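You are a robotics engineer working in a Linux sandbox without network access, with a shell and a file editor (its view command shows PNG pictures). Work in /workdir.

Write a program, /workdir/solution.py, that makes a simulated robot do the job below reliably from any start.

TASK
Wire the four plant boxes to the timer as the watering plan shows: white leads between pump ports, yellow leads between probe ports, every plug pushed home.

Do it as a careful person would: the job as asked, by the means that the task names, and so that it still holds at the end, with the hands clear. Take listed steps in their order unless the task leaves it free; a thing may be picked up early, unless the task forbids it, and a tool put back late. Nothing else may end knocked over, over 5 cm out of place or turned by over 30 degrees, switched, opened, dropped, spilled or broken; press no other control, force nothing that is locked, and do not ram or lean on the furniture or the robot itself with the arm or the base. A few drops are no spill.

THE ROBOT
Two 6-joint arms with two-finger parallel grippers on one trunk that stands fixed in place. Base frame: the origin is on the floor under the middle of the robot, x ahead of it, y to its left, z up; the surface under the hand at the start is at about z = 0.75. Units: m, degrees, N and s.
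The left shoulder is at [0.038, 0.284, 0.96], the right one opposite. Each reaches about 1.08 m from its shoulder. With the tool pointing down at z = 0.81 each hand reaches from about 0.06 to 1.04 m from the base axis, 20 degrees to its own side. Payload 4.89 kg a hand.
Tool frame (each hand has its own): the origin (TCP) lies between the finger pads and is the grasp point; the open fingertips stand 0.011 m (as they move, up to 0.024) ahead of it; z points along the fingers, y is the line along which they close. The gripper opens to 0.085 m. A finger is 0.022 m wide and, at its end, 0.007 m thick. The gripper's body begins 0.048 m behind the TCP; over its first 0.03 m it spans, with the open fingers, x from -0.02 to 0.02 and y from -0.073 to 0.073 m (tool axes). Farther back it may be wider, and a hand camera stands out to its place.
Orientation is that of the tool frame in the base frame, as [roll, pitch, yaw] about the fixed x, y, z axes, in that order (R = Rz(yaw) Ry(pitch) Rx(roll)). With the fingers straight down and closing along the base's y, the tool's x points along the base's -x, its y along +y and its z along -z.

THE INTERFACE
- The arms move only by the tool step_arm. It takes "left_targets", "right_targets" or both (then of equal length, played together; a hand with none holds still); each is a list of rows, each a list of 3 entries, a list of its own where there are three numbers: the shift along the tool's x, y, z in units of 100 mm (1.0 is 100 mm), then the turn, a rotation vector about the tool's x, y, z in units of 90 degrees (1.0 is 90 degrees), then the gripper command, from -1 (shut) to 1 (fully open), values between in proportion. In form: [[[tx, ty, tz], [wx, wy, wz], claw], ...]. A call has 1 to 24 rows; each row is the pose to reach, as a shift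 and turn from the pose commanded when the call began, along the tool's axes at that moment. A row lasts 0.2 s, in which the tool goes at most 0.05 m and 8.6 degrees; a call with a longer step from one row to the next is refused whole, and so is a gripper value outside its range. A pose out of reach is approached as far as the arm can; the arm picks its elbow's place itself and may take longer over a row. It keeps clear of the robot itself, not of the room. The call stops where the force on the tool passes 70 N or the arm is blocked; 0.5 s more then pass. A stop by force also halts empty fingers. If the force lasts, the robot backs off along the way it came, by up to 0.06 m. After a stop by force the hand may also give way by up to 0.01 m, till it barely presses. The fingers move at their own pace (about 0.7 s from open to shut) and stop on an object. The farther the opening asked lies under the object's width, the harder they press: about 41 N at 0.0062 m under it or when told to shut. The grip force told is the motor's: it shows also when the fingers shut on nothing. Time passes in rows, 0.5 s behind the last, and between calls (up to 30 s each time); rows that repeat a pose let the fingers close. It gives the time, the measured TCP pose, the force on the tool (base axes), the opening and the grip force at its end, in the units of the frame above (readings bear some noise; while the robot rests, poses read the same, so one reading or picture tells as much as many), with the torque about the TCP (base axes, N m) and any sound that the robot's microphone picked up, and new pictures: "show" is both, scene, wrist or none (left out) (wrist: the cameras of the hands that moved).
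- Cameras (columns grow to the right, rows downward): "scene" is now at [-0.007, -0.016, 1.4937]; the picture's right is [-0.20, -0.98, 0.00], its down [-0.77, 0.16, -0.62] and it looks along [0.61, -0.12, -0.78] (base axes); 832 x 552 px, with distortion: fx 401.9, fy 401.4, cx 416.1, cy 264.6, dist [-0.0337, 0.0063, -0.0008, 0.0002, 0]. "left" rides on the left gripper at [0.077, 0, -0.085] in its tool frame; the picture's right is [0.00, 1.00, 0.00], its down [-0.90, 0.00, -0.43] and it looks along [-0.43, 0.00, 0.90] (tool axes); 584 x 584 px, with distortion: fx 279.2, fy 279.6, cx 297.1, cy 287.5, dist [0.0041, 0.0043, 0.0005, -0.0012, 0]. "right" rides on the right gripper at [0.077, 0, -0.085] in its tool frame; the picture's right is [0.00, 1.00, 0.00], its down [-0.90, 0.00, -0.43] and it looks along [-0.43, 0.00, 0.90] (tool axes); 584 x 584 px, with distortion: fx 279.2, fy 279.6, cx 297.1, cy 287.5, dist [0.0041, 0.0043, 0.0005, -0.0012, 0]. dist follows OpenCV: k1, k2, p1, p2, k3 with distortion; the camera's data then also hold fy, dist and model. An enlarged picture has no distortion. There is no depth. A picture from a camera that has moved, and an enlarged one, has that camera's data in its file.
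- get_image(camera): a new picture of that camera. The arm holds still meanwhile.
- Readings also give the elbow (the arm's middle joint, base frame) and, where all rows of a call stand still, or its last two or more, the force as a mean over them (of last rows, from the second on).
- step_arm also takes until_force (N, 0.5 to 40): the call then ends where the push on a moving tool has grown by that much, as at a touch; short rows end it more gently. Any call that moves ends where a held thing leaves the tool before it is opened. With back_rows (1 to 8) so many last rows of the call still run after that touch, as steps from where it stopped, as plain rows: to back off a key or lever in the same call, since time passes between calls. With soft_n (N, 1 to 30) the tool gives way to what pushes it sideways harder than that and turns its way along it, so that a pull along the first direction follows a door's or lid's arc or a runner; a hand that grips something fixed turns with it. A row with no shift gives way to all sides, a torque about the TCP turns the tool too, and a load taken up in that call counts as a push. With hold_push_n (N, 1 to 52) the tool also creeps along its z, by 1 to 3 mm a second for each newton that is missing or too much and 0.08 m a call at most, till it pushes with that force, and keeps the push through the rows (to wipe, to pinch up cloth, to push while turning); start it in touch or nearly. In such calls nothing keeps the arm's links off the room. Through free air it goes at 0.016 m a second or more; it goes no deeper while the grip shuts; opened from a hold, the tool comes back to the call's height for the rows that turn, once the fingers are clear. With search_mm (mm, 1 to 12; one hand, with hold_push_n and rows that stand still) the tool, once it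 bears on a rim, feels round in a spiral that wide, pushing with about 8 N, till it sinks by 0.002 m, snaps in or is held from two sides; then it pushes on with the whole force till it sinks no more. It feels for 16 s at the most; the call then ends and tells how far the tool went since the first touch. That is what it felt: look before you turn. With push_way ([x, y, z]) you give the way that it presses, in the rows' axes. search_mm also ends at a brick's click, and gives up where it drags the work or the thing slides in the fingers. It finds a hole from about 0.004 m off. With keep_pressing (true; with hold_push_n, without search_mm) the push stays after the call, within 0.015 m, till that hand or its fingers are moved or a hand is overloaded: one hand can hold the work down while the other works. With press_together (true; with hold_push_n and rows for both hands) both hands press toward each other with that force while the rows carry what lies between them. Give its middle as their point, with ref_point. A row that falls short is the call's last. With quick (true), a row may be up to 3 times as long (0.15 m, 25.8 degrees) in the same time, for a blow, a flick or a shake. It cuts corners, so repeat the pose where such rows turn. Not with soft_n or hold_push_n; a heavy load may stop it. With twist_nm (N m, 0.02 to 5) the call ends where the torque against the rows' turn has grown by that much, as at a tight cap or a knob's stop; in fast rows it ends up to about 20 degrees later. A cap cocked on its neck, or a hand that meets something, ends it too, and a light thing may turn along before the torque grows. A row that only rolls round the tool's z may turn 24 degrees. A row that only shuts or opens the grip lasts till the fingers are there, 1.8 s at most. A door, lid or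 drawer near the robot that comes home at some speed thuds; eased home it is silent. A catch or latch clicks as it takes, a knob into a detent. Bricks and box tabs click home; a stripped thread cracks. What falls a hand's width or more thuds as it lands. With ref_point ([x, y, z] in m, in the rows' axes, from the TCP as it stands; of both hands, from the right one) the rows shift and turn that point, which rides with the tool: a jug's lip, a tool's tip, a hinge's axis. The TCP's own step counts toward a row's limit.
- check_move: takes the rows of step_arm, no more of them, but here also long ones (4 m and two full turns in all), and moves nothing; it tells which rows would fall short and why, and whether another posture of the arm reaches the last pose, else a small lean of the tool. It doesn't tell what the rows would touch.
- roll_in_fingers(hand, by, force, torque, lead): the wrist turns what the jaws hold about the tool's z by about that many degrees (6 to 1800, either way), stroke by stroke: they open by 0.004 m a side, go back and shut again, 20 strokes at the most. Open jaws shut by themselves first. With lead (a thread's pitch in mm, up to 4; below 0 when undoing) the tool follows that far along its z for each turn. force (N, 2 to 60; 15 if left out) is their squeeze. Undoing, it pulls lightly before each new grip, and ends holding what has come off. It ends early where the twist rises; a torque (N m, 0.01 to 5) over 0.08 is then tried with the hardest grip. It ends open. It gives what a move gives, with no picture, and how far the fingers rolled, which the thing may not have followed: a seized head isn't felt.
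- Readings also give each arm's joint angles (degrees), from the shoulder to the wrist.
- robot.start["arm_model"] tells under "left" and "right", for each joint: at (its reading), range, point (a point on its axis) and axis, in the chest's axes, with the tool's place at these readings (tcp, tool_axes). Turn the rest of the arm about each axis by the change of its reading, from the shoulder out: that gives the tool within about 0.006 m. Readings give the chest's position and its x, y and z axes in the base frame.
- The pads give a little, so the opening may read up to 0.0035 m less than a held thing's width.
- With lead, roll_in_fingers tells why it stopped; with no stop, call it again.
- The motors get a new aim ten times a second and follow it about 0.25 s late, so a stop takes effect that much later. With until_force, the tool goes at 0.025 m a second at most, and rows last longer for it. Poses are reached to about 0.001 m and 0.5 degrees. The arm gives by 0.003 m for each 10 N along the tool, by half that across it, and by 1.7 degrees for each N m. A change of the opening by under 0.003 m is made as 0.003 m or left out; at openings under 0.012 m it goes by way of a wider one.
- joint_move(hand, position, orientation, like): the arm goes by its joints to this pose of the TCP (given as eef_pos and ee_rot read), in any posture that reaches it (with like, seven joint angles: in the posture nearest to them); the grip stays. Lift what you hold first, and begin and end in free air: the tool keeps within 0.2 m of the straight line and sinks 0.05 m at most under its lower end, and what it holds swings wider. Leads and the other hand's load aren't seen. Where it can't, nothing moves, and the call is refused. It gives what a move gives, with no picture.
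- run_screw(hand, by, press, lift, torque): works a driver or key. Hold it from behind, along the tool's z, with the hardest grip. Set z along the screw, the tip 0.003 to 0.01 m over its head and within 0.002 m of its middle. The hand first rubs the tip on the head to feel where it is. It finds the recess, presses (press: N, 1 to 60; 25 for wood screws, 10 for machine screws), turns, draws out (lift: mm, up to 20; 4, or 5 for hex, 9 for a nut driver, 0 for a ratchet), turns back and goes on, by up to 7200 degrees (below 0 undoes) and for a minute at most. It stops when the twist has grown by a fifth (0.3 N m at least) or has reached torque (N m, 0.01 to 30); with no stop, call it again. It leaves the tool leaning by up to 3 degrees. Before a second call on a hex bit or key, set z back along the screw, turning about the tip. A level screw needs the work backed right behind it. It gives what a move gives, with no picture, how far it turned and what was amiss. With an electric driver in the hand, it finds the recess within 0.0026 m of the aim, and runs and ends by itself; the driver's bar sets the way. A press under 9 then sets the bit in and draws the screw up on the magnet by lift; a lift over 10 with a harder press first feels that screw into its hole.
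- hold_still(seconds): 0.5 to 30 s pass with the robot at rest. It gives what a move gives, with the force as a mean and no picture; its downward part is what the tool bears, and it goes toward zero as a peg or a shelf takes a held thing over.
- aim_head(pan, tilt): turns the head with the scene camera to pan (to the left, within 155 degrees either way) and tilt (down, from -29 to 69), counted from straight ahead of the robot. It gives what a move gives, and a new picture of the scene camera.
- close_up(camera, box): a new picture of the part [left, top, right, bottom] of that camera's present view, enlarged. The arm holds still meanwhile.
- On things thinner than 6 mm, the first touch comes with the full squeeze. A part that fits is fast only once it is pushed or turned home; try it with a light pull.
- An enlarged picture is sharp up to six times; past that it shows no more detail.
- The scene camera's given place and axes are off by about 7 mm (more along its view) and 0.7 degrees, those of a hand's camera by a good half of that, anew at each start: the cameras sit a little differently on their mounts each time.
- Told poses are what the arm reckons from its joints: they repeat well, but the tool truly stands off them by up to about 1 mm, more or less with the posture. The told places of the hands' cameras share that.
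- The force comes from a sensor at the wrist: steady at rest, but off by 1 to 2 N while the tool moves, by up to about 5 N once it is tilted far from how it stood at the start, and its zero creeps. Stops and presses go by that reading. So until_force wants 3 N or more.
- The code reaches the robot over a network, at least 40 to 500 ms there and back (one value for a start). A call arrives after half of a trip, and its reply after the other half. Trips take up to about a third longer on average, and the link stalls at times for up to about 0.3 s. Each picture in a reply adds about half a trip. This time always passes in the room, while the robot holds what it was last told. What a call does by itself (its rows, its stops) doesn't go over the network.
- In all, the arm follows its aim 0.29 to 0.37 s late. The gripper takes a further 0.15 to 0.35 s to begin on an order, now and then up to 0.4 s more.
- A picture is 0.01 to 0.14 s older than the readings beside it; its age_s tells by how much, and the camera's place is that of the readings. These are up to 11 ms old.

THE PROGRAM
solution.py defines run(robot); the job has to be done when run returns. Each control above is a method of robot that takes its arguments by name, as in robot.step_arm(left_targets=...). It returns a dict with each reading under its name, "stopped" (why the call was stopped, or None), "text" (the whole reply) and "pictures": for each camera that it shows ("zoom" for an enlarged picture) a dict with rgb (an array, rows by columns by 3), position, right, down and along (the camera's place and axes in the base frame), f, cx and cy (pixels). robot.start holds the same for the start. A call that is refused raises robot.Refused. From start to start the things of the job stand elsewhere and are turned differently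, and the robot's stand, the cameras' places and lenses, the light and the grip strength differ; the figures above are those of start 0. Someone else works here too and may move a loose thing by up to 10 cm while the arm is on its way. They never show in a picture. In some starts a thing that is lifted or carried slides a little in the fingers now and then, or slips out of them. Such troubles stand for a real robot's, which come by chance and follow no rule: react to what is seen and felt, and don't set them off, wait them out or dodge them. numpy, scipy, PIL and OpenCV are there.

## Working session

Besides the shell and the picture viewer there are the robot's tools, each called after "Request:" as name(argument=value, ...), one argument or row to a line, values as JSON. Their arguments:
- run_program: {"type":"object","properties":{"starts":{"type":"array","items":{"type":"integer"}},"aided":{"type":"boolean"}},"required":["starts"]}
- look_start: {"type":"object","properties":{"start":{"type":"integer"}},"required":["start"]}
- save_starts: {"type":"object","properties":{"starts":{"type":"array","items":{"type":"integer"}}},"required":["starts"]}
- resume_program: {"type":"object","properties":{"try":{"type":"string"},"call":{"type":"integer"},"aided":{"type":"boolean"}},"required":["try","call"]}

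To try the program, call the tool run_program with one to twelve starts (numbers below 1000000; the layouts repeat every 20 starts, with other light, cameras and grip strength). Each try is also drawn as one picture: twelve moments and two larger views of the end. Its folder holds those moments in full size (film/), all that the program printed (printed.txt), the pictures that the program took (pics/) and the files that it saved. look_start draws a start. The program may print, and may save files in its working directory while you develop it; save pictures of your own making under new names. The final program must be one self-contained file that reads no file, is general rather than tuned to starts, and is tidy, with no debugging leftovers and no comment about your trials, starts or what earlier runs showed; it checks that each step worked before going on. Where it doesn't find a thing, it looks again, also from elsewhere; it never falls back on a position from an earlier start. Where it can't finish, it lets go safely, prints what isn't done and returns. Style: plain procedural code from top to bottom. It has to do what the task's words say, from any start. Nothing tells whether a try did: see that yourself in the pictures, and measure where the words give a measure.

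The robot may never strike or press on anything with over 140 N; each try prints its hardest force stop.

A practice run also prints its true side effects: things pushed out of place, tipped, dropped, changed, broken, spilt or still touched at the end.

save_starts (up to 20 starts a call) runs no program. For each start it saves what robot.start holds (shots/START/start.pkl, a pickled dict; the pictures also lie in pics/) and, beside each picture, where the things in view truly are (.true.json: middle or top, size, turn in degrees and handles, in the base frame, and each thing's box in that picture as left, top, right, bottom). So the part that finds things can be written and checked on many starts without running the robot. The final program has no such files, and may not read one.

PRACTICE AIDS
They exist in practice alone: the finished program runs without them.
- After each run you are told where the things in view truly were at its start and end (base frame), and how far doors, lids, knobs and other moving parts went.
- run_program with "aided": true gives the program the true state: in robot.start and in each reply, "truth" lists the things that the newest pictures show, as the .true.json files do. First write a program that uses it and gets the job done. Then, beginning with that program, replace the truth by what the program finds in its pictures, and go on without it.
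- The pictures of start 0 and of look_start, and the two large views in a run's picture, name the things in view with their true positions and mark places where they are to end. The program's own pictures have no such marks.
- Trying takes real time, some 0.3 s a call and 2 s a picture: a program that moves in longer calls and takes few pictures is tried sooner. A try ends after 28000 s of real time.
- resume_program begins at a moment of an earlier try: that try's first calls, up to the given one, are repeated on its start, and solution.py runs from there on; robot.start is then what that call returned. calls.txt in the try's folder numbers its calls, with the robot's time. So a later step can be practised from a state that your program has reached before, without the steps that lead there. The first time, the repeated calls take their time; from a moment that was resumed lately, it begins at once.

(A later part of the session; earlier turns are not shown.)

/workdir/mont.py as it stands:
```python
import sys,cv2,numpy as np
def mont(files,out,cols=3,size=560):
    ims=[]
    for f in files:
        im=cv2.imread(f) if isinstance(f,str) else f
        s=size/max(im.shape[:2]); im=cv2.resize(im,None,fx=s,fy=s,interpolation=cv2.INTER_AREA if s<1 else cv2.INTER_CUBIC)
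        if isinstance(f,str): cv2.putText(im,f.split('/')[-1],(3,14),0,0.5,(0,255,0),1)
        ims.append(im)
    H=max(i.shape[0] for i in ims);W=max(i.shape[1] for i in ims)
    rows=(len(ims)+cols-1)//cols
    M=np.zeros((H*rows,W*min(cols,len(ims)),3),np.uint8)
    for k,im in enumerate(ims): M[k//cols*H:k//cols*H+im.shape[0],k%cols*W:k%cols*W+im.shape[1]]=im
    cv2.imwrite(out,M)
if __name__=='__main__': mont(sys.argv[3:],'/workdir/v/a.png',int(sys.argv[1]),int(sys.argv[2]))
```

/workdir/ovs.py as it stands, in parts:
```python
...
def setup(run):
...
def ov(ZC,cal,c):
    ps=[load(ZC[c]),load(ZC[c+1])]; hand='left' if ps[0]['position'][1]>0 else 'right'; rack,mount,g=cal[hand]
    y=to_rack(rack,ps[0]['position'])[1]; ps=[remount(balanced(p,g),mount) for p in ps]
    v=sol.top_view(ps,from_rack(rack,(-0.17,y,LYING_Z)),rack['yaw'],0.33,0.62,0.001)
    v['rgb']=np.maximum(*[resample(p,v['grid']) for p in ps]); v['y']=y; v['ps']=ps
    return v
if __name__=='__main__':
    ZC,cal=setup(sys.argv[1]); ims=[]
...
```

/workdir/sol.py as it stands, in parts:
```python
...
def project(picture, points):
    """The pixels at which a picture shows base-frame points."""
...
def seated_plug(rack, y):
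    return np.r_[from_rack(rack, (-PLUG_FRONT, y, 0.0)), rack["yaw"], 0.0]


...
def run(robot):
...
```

View /workdir/v/a.png

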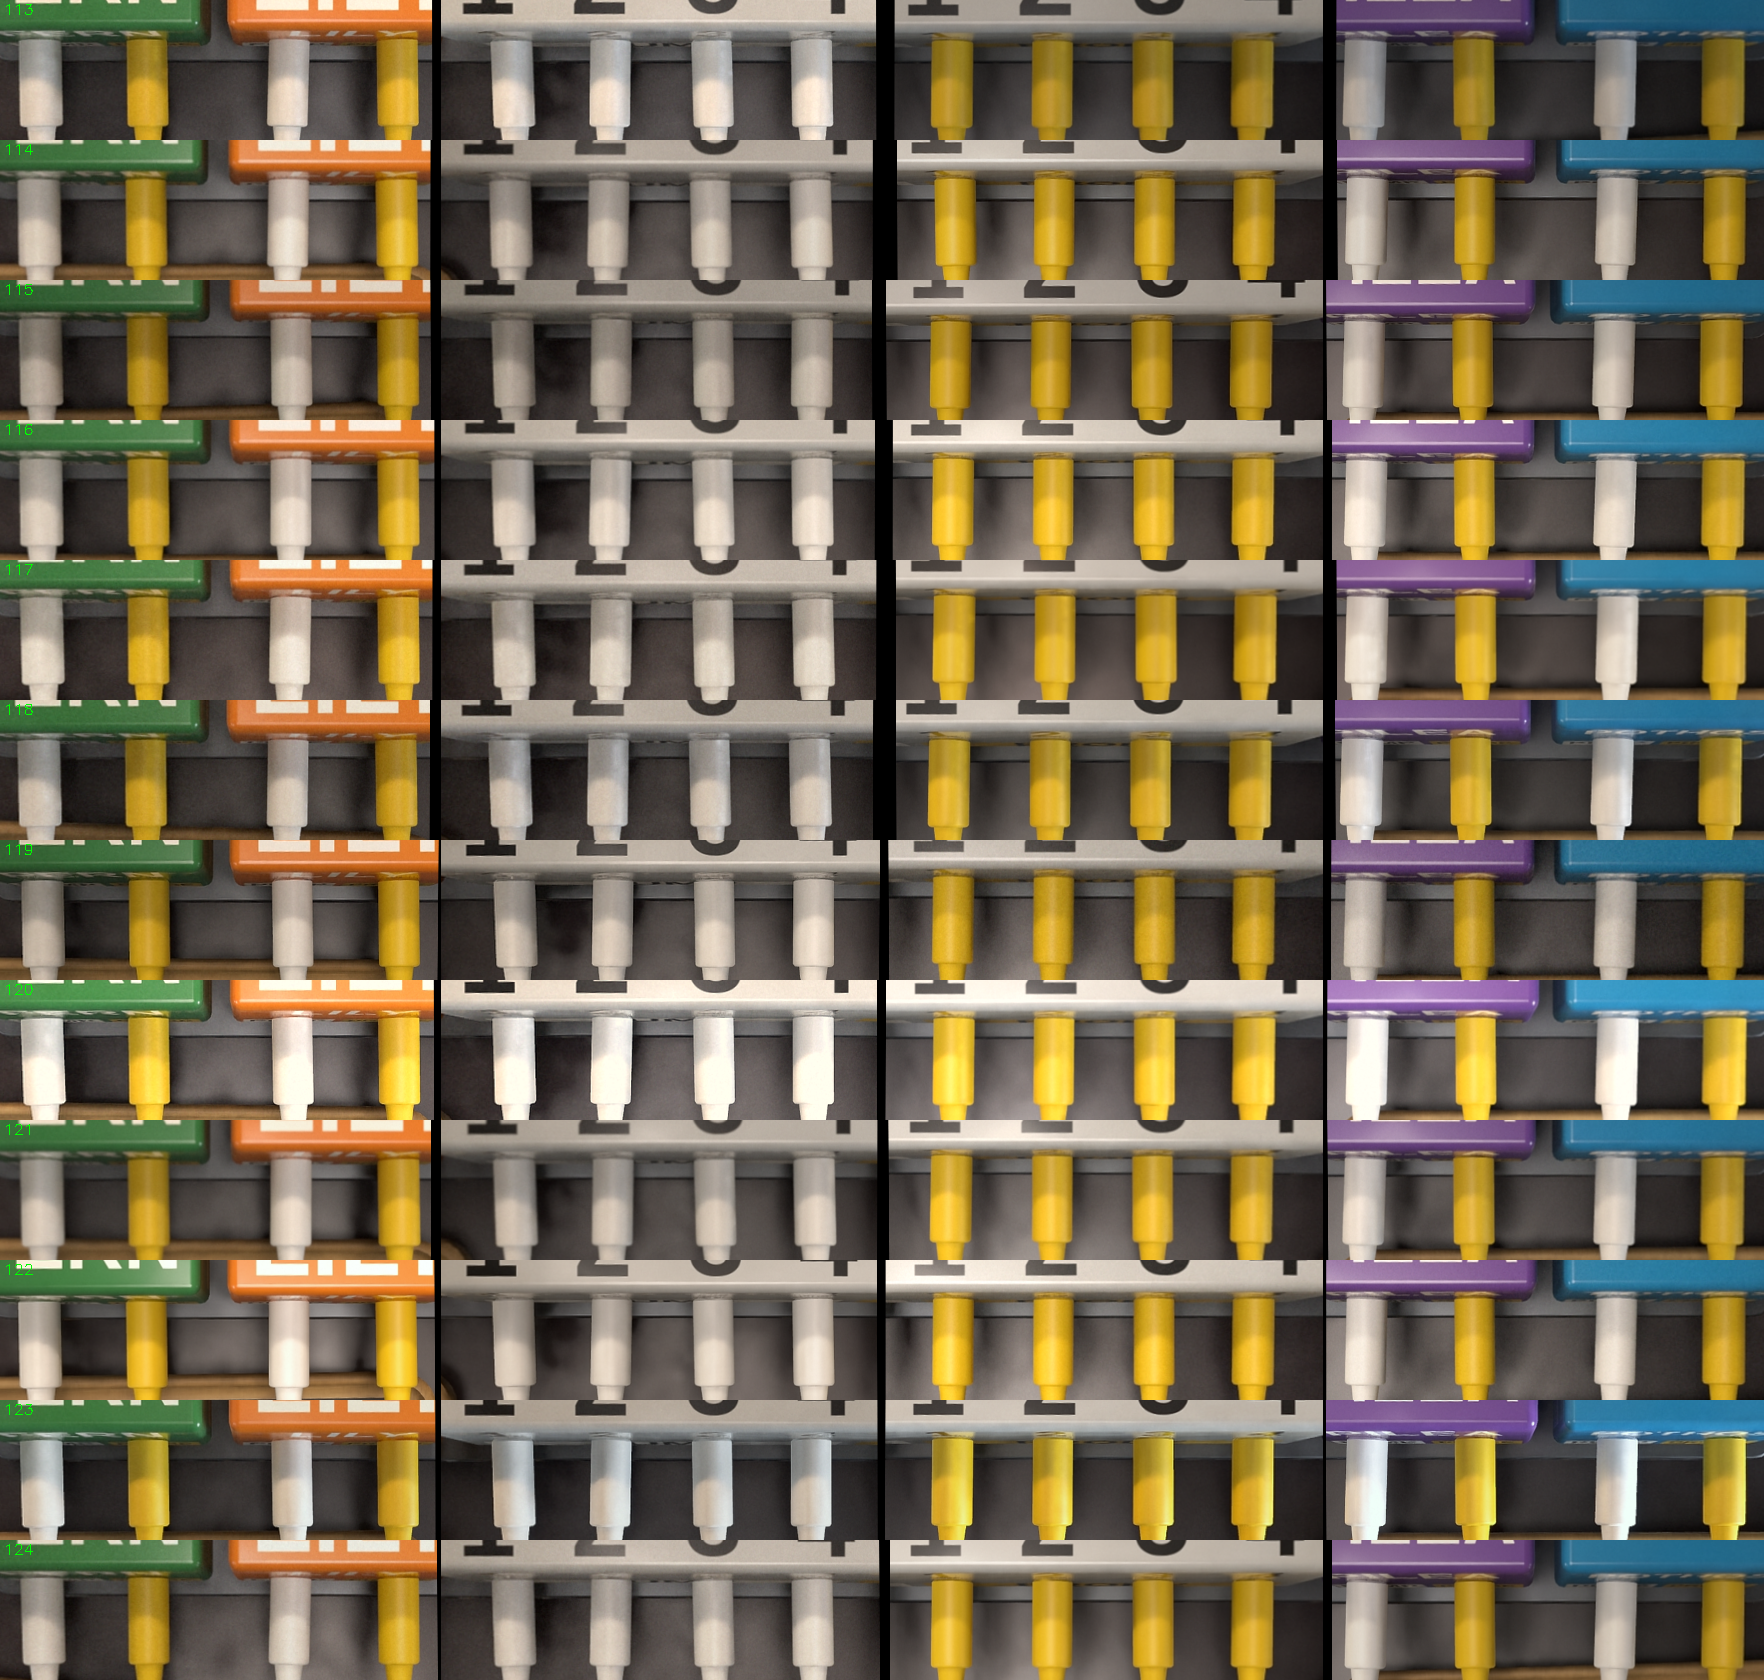

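```bash
cd /workdir && cat > lily.py <<'E'
from ovs import *
from multiprocessing import Pool
def one(run):
    ZC,cal=setup(run); cs=[c for c in sorted(ZC) if c+1 in ZC and c>60]
    for c in cs:
        v=ov(ZC,cal,c)
        if abs(v['y'])<0.05: break
    im=np.ascontiguousarray(v['rgb'][:220,:,::-1]).astype(np.uint8); cv2.putText(im,f"{run[-3:]} c{c}",(3,210),0,0.5,(0,255,0),1)
    for y in (0.152,-0.105):
        x=int(project(v,seated_plug(cal['left'][0],y)[:3])[0]); cv2.circle(im,(x,14),14,(0,255,0),1)
    return im
if __name__=='__main__':
    mont(Pool(2).map(one,[x[5:] for x in sys.argv[1:]]),'v/a.png',3,600)
E
python3 lily.py runs/036_*
```

```text
(no output)
```

View /workdir/v/a.png

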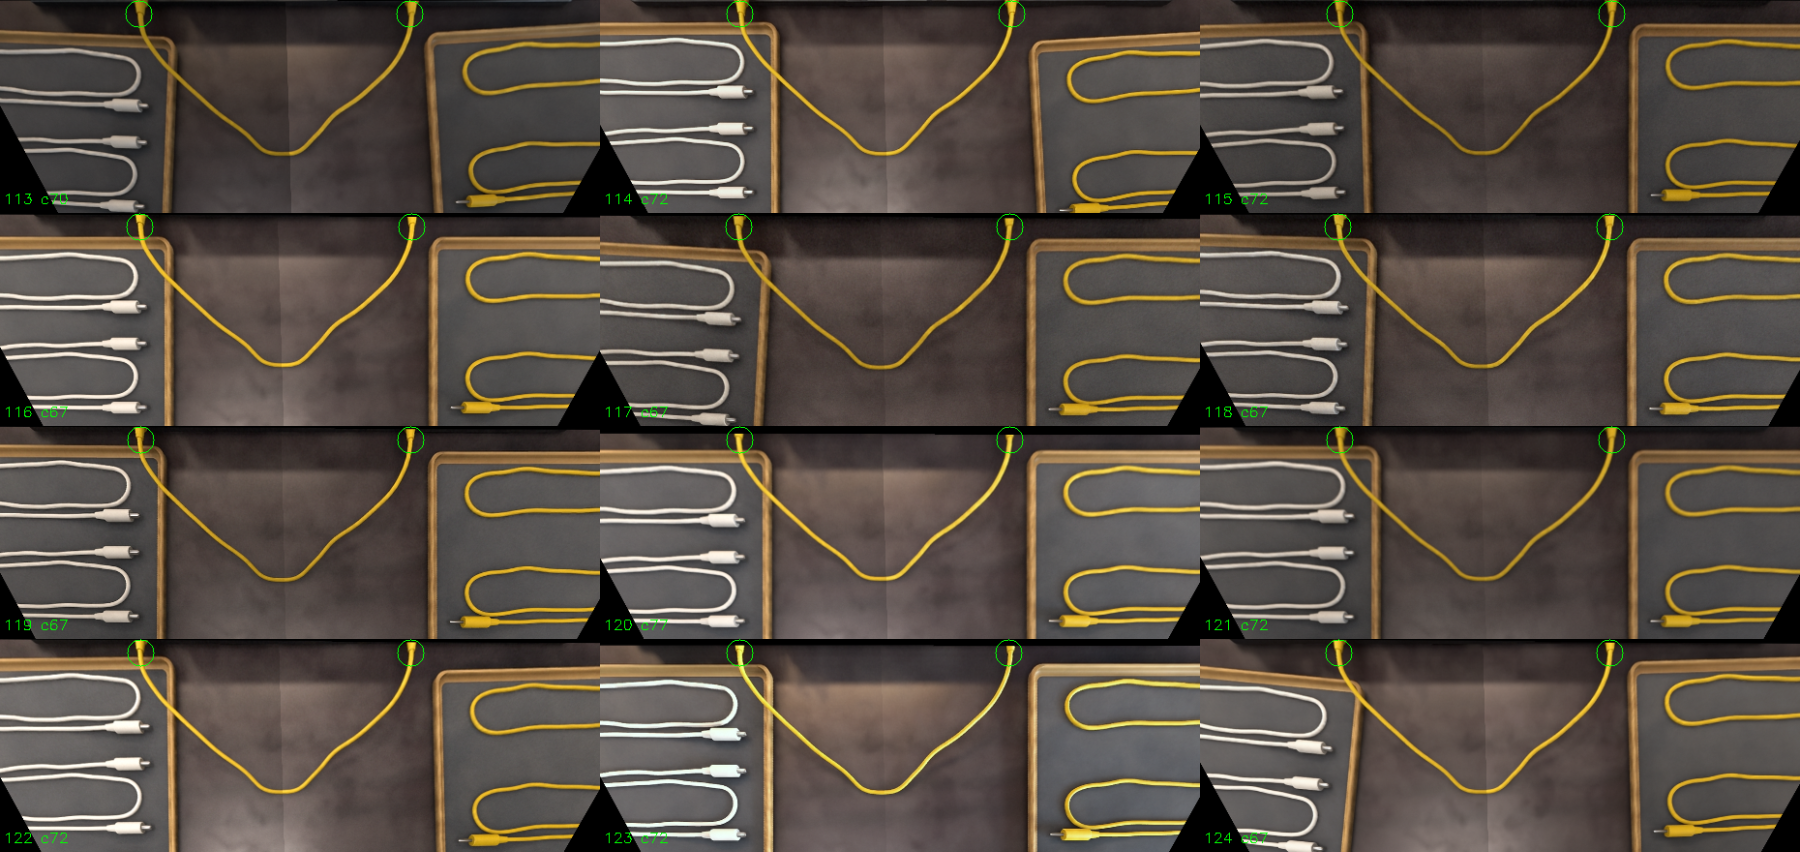

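```bash
cd /workdir && cat src/20_geom.py src/30_rack.py; python3 -m pyflakes solution.py 2>&1 | head; python3 - <<'E'
import ast,re
src=open('/workdir/solution.py').read(); t=ast.parse(src)
names=[n.name for n in t.body if isinstance(n,ast.FunctionDef)]+[n.targets[0].id for n in t.body if isinstance(n,ast.Assign)]
print('unused:',[n for n in names if len(re.findall(r'\b'+n+r'\b',src))<2])
print([l for l in src.splitlines() if re.search(r'open\(|truth|pickle|imwrite|print\(',l)])
E
cmp solution.py sol.py; cmp solution.py runs/036_start113/solution.py && echo same
```

```text
# ---------------------------------------------------------------- geometry

def turn(axis, degrees):
    return Rotation.from_euler(axis, degrees, degrees=True).as_matrix()


def heading(yaw):
    return np.array([np.cos(np.radians(yaw)), np.sin(np.radians(yaw)), 0.0])


def wrap(degrees):
    return (degrees + 180.0) % 360.0 - 180.0


def tool_axes(yaw, pitch=0.0, roll=0.0):
    """Fingers down with the camera behind them as seen along yaw; pitch swings them forward."""
    return turn("z", yaw) @ turn("x", roll) @ turn("y", -pitch) @ np.diag([-1.0, 1.0, -1.0])


def from_rack(rack, points):
    return np.asarray(points, float) @ turn("z", rack["yaw"]).T + rack["origin"]


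def to_rack(rack, points):
    return (np.asarray(points, float) - rack["origin"]) @ turn("z", rack["yaw"])


def project(picture, points):
    """The pixels at which a picture shows base-frame points."""
    offset = np.asarray(points, float) - picture["position"]
    depth = np.maximum(offset @ picture["along"], 1e-3)
    x, y = offset @ picture["right"] / depth, offset @ picture["down"] / depth
    if picture.get("dist") is not None:
        k1, k2, p1, p2, k3 = picture["dist"]
        r2 = x * x + y * y
        gain = 1 + r2 * (k1 + r2 * (k2 + r2 * k3))
        x, y = (x * gain + 2 * p1 * x * y + p2 * (r2 + 2 * x * x),
                y * gain + p1 * (r2 + 2 * y * y) + 2 * p2 * x * y)
    return np.stack([picture["f"] * x + picture["cx"],
                     picture.get("fy", picture["f"]) * y + picture["cy"]], axis=-1)


def plane_grid(origin, row_axis, rows, column_axis, columns):
    return origin + rows[:, None, None] * row_axis + columns[None, :, None] * column_axis


def resample(picture, grid):
    """The picture's colours at a grid of base-frame points; black outside its view."""
    pixels = np.clip(project(picture, grid), -10, 5000).astype(np.float32)
    return cv2.remap(np.ascontiguousarray(picture["rgb"]), pixels, None, cv2.INTER_LINEAR)


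# ---------------------------------------------------------------- seeing the rack and the plan

def colour_gains(greys):
    """Factors for red, green and blue that take a camera's cast out of colours that are mostly grey or white."""
    colours = np.reshape(greys, (-1, 3))
    colours = colours[(colours.min(axis=1) > 80) & (colours.max(axis=1) < 245)]
    if len(colours) < 200:
        return np.ones(3)
    return np.clip(LAMPLIT_GREY / np.median(colours / colours[:, 1:2], axis=0), 0.75, 1.33)


def balanced(picture, gains):
    return dict(picture, rgb=cv2.transform(np.ascontiguousarray(picture["rgb"]), np.diag(gains)))


def colour_masks(rgb):
    hue, saturation, value = cv2.split(cv2.cvtColor(rgb, cv2.COLOR_RGB2HSV))
    return {name: (hue >= low) & (hue <= high) & (value > 35)
            & (saturation > (125 if name == "LILY" else 75))
            for name, (low, high) in BOX_HUES.items()}


def find_rack(picture):
    """The rack's rough pose and the order of its boxes, from the row of four colours."""
    cell = 0.004
    xs, ys = np.arange(0.4, 1.1, cell), np.arange(-0.75, 0.75, cell)
    best_score, best = 0.15, None
    for yaw in np.arange(-20.0, 21.0, 2.0):
        grid = plane_grid((DESK_Z + PORT_OVER_DESK) * UP, heading(yaw), xs, heading(yaw + 90), ys)
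        masks = colour_masks(resample(picture, grid))
        cover = np.array([cv2.GaussianBlur(cv2.blur(mask.astype(np.float32), (16, 32)), (0, 0), 2)
                          for mask in masks.values()])
        slots = np.array([np.roll(cover, -int(round(y / cell)), axis=2) for y in BOX_Y])
        score = (slots.max(axis=0).prod(axis=0) * slots.max(axis=1).prod(axis=0)) ** (1 / 8)
        row, column = np.unravel_index(score.argmax(), score.shape)
        if score[row, column] > best_score:
            order = linear_sum_assignment(-slots[:, :, row, column])[1]
            best_score = score[row, column]
            best = {"origin": grid[row, column] - 0.052 * heading(yaw), "yaw": yaw,
                    "boxes": [list(masks)[k] for k in order]}
    return best


def digit_glyphs(picture, rack):
    """For each box, small images of the digits that end the two cells of its row in the plan."""
    cell = 0.0007
    axes = turn("z", rack["yaw"]) @ turn("y", PLAN_LEAN)
    grid = plane_grid(from_rack(rack, PLAN_FOOT), axes[:, 2], np.arange(0.26, -0.03, -cell),
                      axes[:, 1], np.arange(0.25, -0.25, -cell))
    sheet = resample(picture, grid)
    labels = {}
    for name, mask in colour_masks(sheet).items():
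        outlines = cv2.findContours(mask.astype(np.uint8), cv2.RETR_EXTERNAL, cv2.CHAIN_APPROX_SIMPLE)[0]
        outline = max(outlines, key=cv2.contourArea, default=None)
        if outline is None or cv2.contourArea(outline) * cell ** 2 < 0.002:
            return None
        labels[name] = cv2.moments(cv2.convexHull(outline))
    slope = np.median([m["mu11"] / (m["mu20"] - m["mu02"]) for m in labels.values()])
    grey = cv2.cvtColor(sheet, cv2.COLOR_RGB2GRAY).astype(np.float32)
    ink = 1 - grey / (cv2.morphologyEx(grey, cv2.MORPH_CLOSE, np.ones((15, 15))) + 1e-3)
    _, _, stats, centres = cv2.connectedComponentsWithStats((ink > 0.45).astype(np.uint8))
    is_letter = (abs(stats[:, 3] * cell - 0.015) < 0.005) & (stats[:, 4] > 0.25 * stats[:, 2] * stats[:, 3]) \
        & (stats[:, 2] * cell > 0.004)
    glyphs = {}
    for name, m in labels.items():
        dx, dy = ((centres - [m["m10"] / m["m00"], m["m01"] / m["m00"]]) * cell).T
        for kind, (near, far) in PLAN_CELLS.items():
            letters = np.flatnonzero(is_letter & (dx > near) & (dx < far) & (abs(dy - slope * dx) < 0.017))
            if len(letters) < 2:
                return None
            left, top, width, height = stats[letters[dx[letters].argmax()], :4]
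            glyphs[name, kind] = cv2.resize(ink[top:top + height, left:left + width], (7, 10),
                                            interpolation=cv2.INTER_AREA)
    return glyphs


def read_plan(picture, rack):
    """The timer port's number for each (box, kind of lead), or None if the plan isn't legible."""
    glyphs = digit_glyphs(picture, rack)
    if glyphs is None:
        return None
    shapes = np.array([[[".+#".index(mark) for mark in part] for part in line.split()]
                       for line in DIGITS]).transpose(1, 0, 2)
    plan = {}
    for kind in KINDS:
        likeness = np.array([[np.corrcoef(glyphs[name, kind].ravel(), shape.ravel())[0, 1]
                              for shape in shapes] for name in BOX_HUES])
        rows, digits = linear_sum_assignment(-np.nan_to_num(likeness))
        if not likeness[rows, digits].min() > 0.6:
            return None
        plan.update({(name, kind): int(digit) + 1 for name, digit in zip(BOX_HUES, digits)})
    return plan


def dark_discs(picture, rack, ys, zs):
    """Hole-like spots on the rack's face within the given ranges: (kind, y, z) for each."""
    cell = 0.0004
    grid = plane_grid(rack["origin"], UP, np.arange(*zs, cell), heading(rack["yaw"] + 90), np.arange(*ys, cell))
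    face = resample(picture, grid).max(axis=2).astype(np.float32)
    discs = []
    for kind, radius in HOLE_RADIUS.items():
        half = int((radius + 0.002) / cell)
        distance = np.hypot(*np.mgrid[-half:half + 1, -half:half + 1])
        pattern = np.clip((distance - radius / cell) / 2 + 0.5, 0, 1).astype(np.float32)
        match = cv2.matchTemplate(face, pattern, cv2.TM_CCOEFF_NORMED)
        match[cv2.matchTemplate(face, pattern, cv2.TM_CCOEFF) < pattern.size] = 0
        peaks = (match > 0.72) & (match == cv2.dilate(match, np.ones((9, 9))))
        for row, column in np.argwhere(peaks[1:-1, 1:-1]) + 1:
            fine = [0.5 * (a - c) / (a - 2 * b + c - 1e-9)
                    for a, b, c in (match[row - 1:row + 2, column], match[row, column - 1:column + 2])]
            discs.append((kind, ys[0] + (column + half + fine[1]) * cell, zs[0] + (row + half + fine[0]) * cell))
    return discs


def match_ports(picture, rack, middle, doubt):
    """Ports seen within doubt of where the rack's pose puts them: their y and their pixels."""
    discs = dark_discs(picture, rack, (middle - 0.16, middle + 0.16), (-doubt - 0.007, doubt + 0.007))
    spots = np.array([complex(y, z) for _, y, z in discs])
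    model = np.array([y for _, y in PORTS])
    alike = np.array([[disc[0] == kind for disc in discs] for kind, _ in PORTS], bool)
    pairs = np.argwhere(alike & (abs(spots - model[:, None]) < doubt))
    best_score, best = 0.0, None
    for port_a, spot_a in pairs:
        for port_b, spot_b in pairs[model[pairs[:, 0]] > model[port_a]]:
            scale = (spots[spot_b] - spots[spot_a]) / (model[port_b] - model[port_a])
            if abs(scale - 1) < 5 * doubt:
                expected = spots[spot_a] + scale * (model - model[port_a])
                miss = np.where(alike, abs(spots - expected[:, None]), 1.0)
                score = np.exp(-(miss.min(axis=1) / 0.002) ** 2).sum()
                if score > best_score:
                    best_score, best = score, miss
    if best_score < 2.3:
        return [], []
    seen = best.min(axis=1) < 0.0025
    found = spots[best.argmin(axis=1)[seen]]
    return model[seen], project(picture, from_rack(rack, np.c_[0 * found.real, found.real, found.imag]))


def first_ports(picture, rough, middle):
    """As match_ports, where the rack's distance is in doubt too."""
    guesses = [dict(rough, origin=from_rack(rough, (x, 0, 0))) for x in (0.0, -0.02, 0.02, -0.04, 0.04)]
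    ys, pixels = max((match_ports(picture, guess, middle, 0.045) for guess in guesses), key=lambda ports: len(ports[0]))
    return (ys, pixels) if len(ys) >= 5 else ([], [])


def remount(picture, mount):
    """The picture with its camera shifted and turned by mount, along the camera's own axes."""
    axes = np.c_[picture["right"], picture["down"], picture["along"]]
    right, down, along = (axes @ Rotation.from_rotvec(mount[3:]).as_matrix()).T
    return dict(picture, position=picture["position"] + axes @ mount[:3], right=right, down=down, along=along)


def fit_rack(sightings, rough):
    """The rack's pose and the camera's mount error that best explain the sighted ports."""
    spread = np.array([0.03, 0.03, 0.004, 3.0] + [0.004] * 3 + [0.007] * 3)

    def unpack(values):
        values = values * spread
        return dict(rough, origin=rough["origin"] + values[:3], yaw=rough["yaw"] + values[3]), values[4:]

    def misses(values):
        rack, mount = unpack(values)
        parts = []
        for picture, ys, pixels in sightings:
            points = from_rack(rack, np.outer(ys, [0, 1, 0]))
            metres = np.linalg.norm(points - picture["position"], axis=1) / picture["f"]
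            parts.append(((project(remount(picture, mount), points) - pixels) * metres[:, None]).ravel())
        return np.concatenate(parts)

    fit = least_squares(lambda values: np.r_[misses(values) / 0.0005, values], np.zeros(10), loss="soft_l1")
    return *unpack(fit.x), np.sqrt(np.mean(misses(fit.x) ** 2))


def timer_top(picture, rack):
    """The colours in which a picture shows the grey strip above the timer's ports."""
    return resample(picture, plane_grid(from_rack(rack, (0, 0, TOP_OVER_PORT)),
                                        heading(rack["yaw"]), np.arange(0.005, 0.04, 0.001),
                                        heading(rack["yaw"] + 90), np.arange(-0.115, 0.115, 0.001)))

python3.13: No module named pyflakes
unused: ['run']
['        print("Stopped, as the robot refused a call:", refusal)', '        print("Not done: no lead is plugged in, as the rack, its ports or its plan weren\'t seen.")', '        print("Not done:", ", ".join(missing) + ".")', '        print("All eight leads are plugged in as the plan shows.")']
same
```

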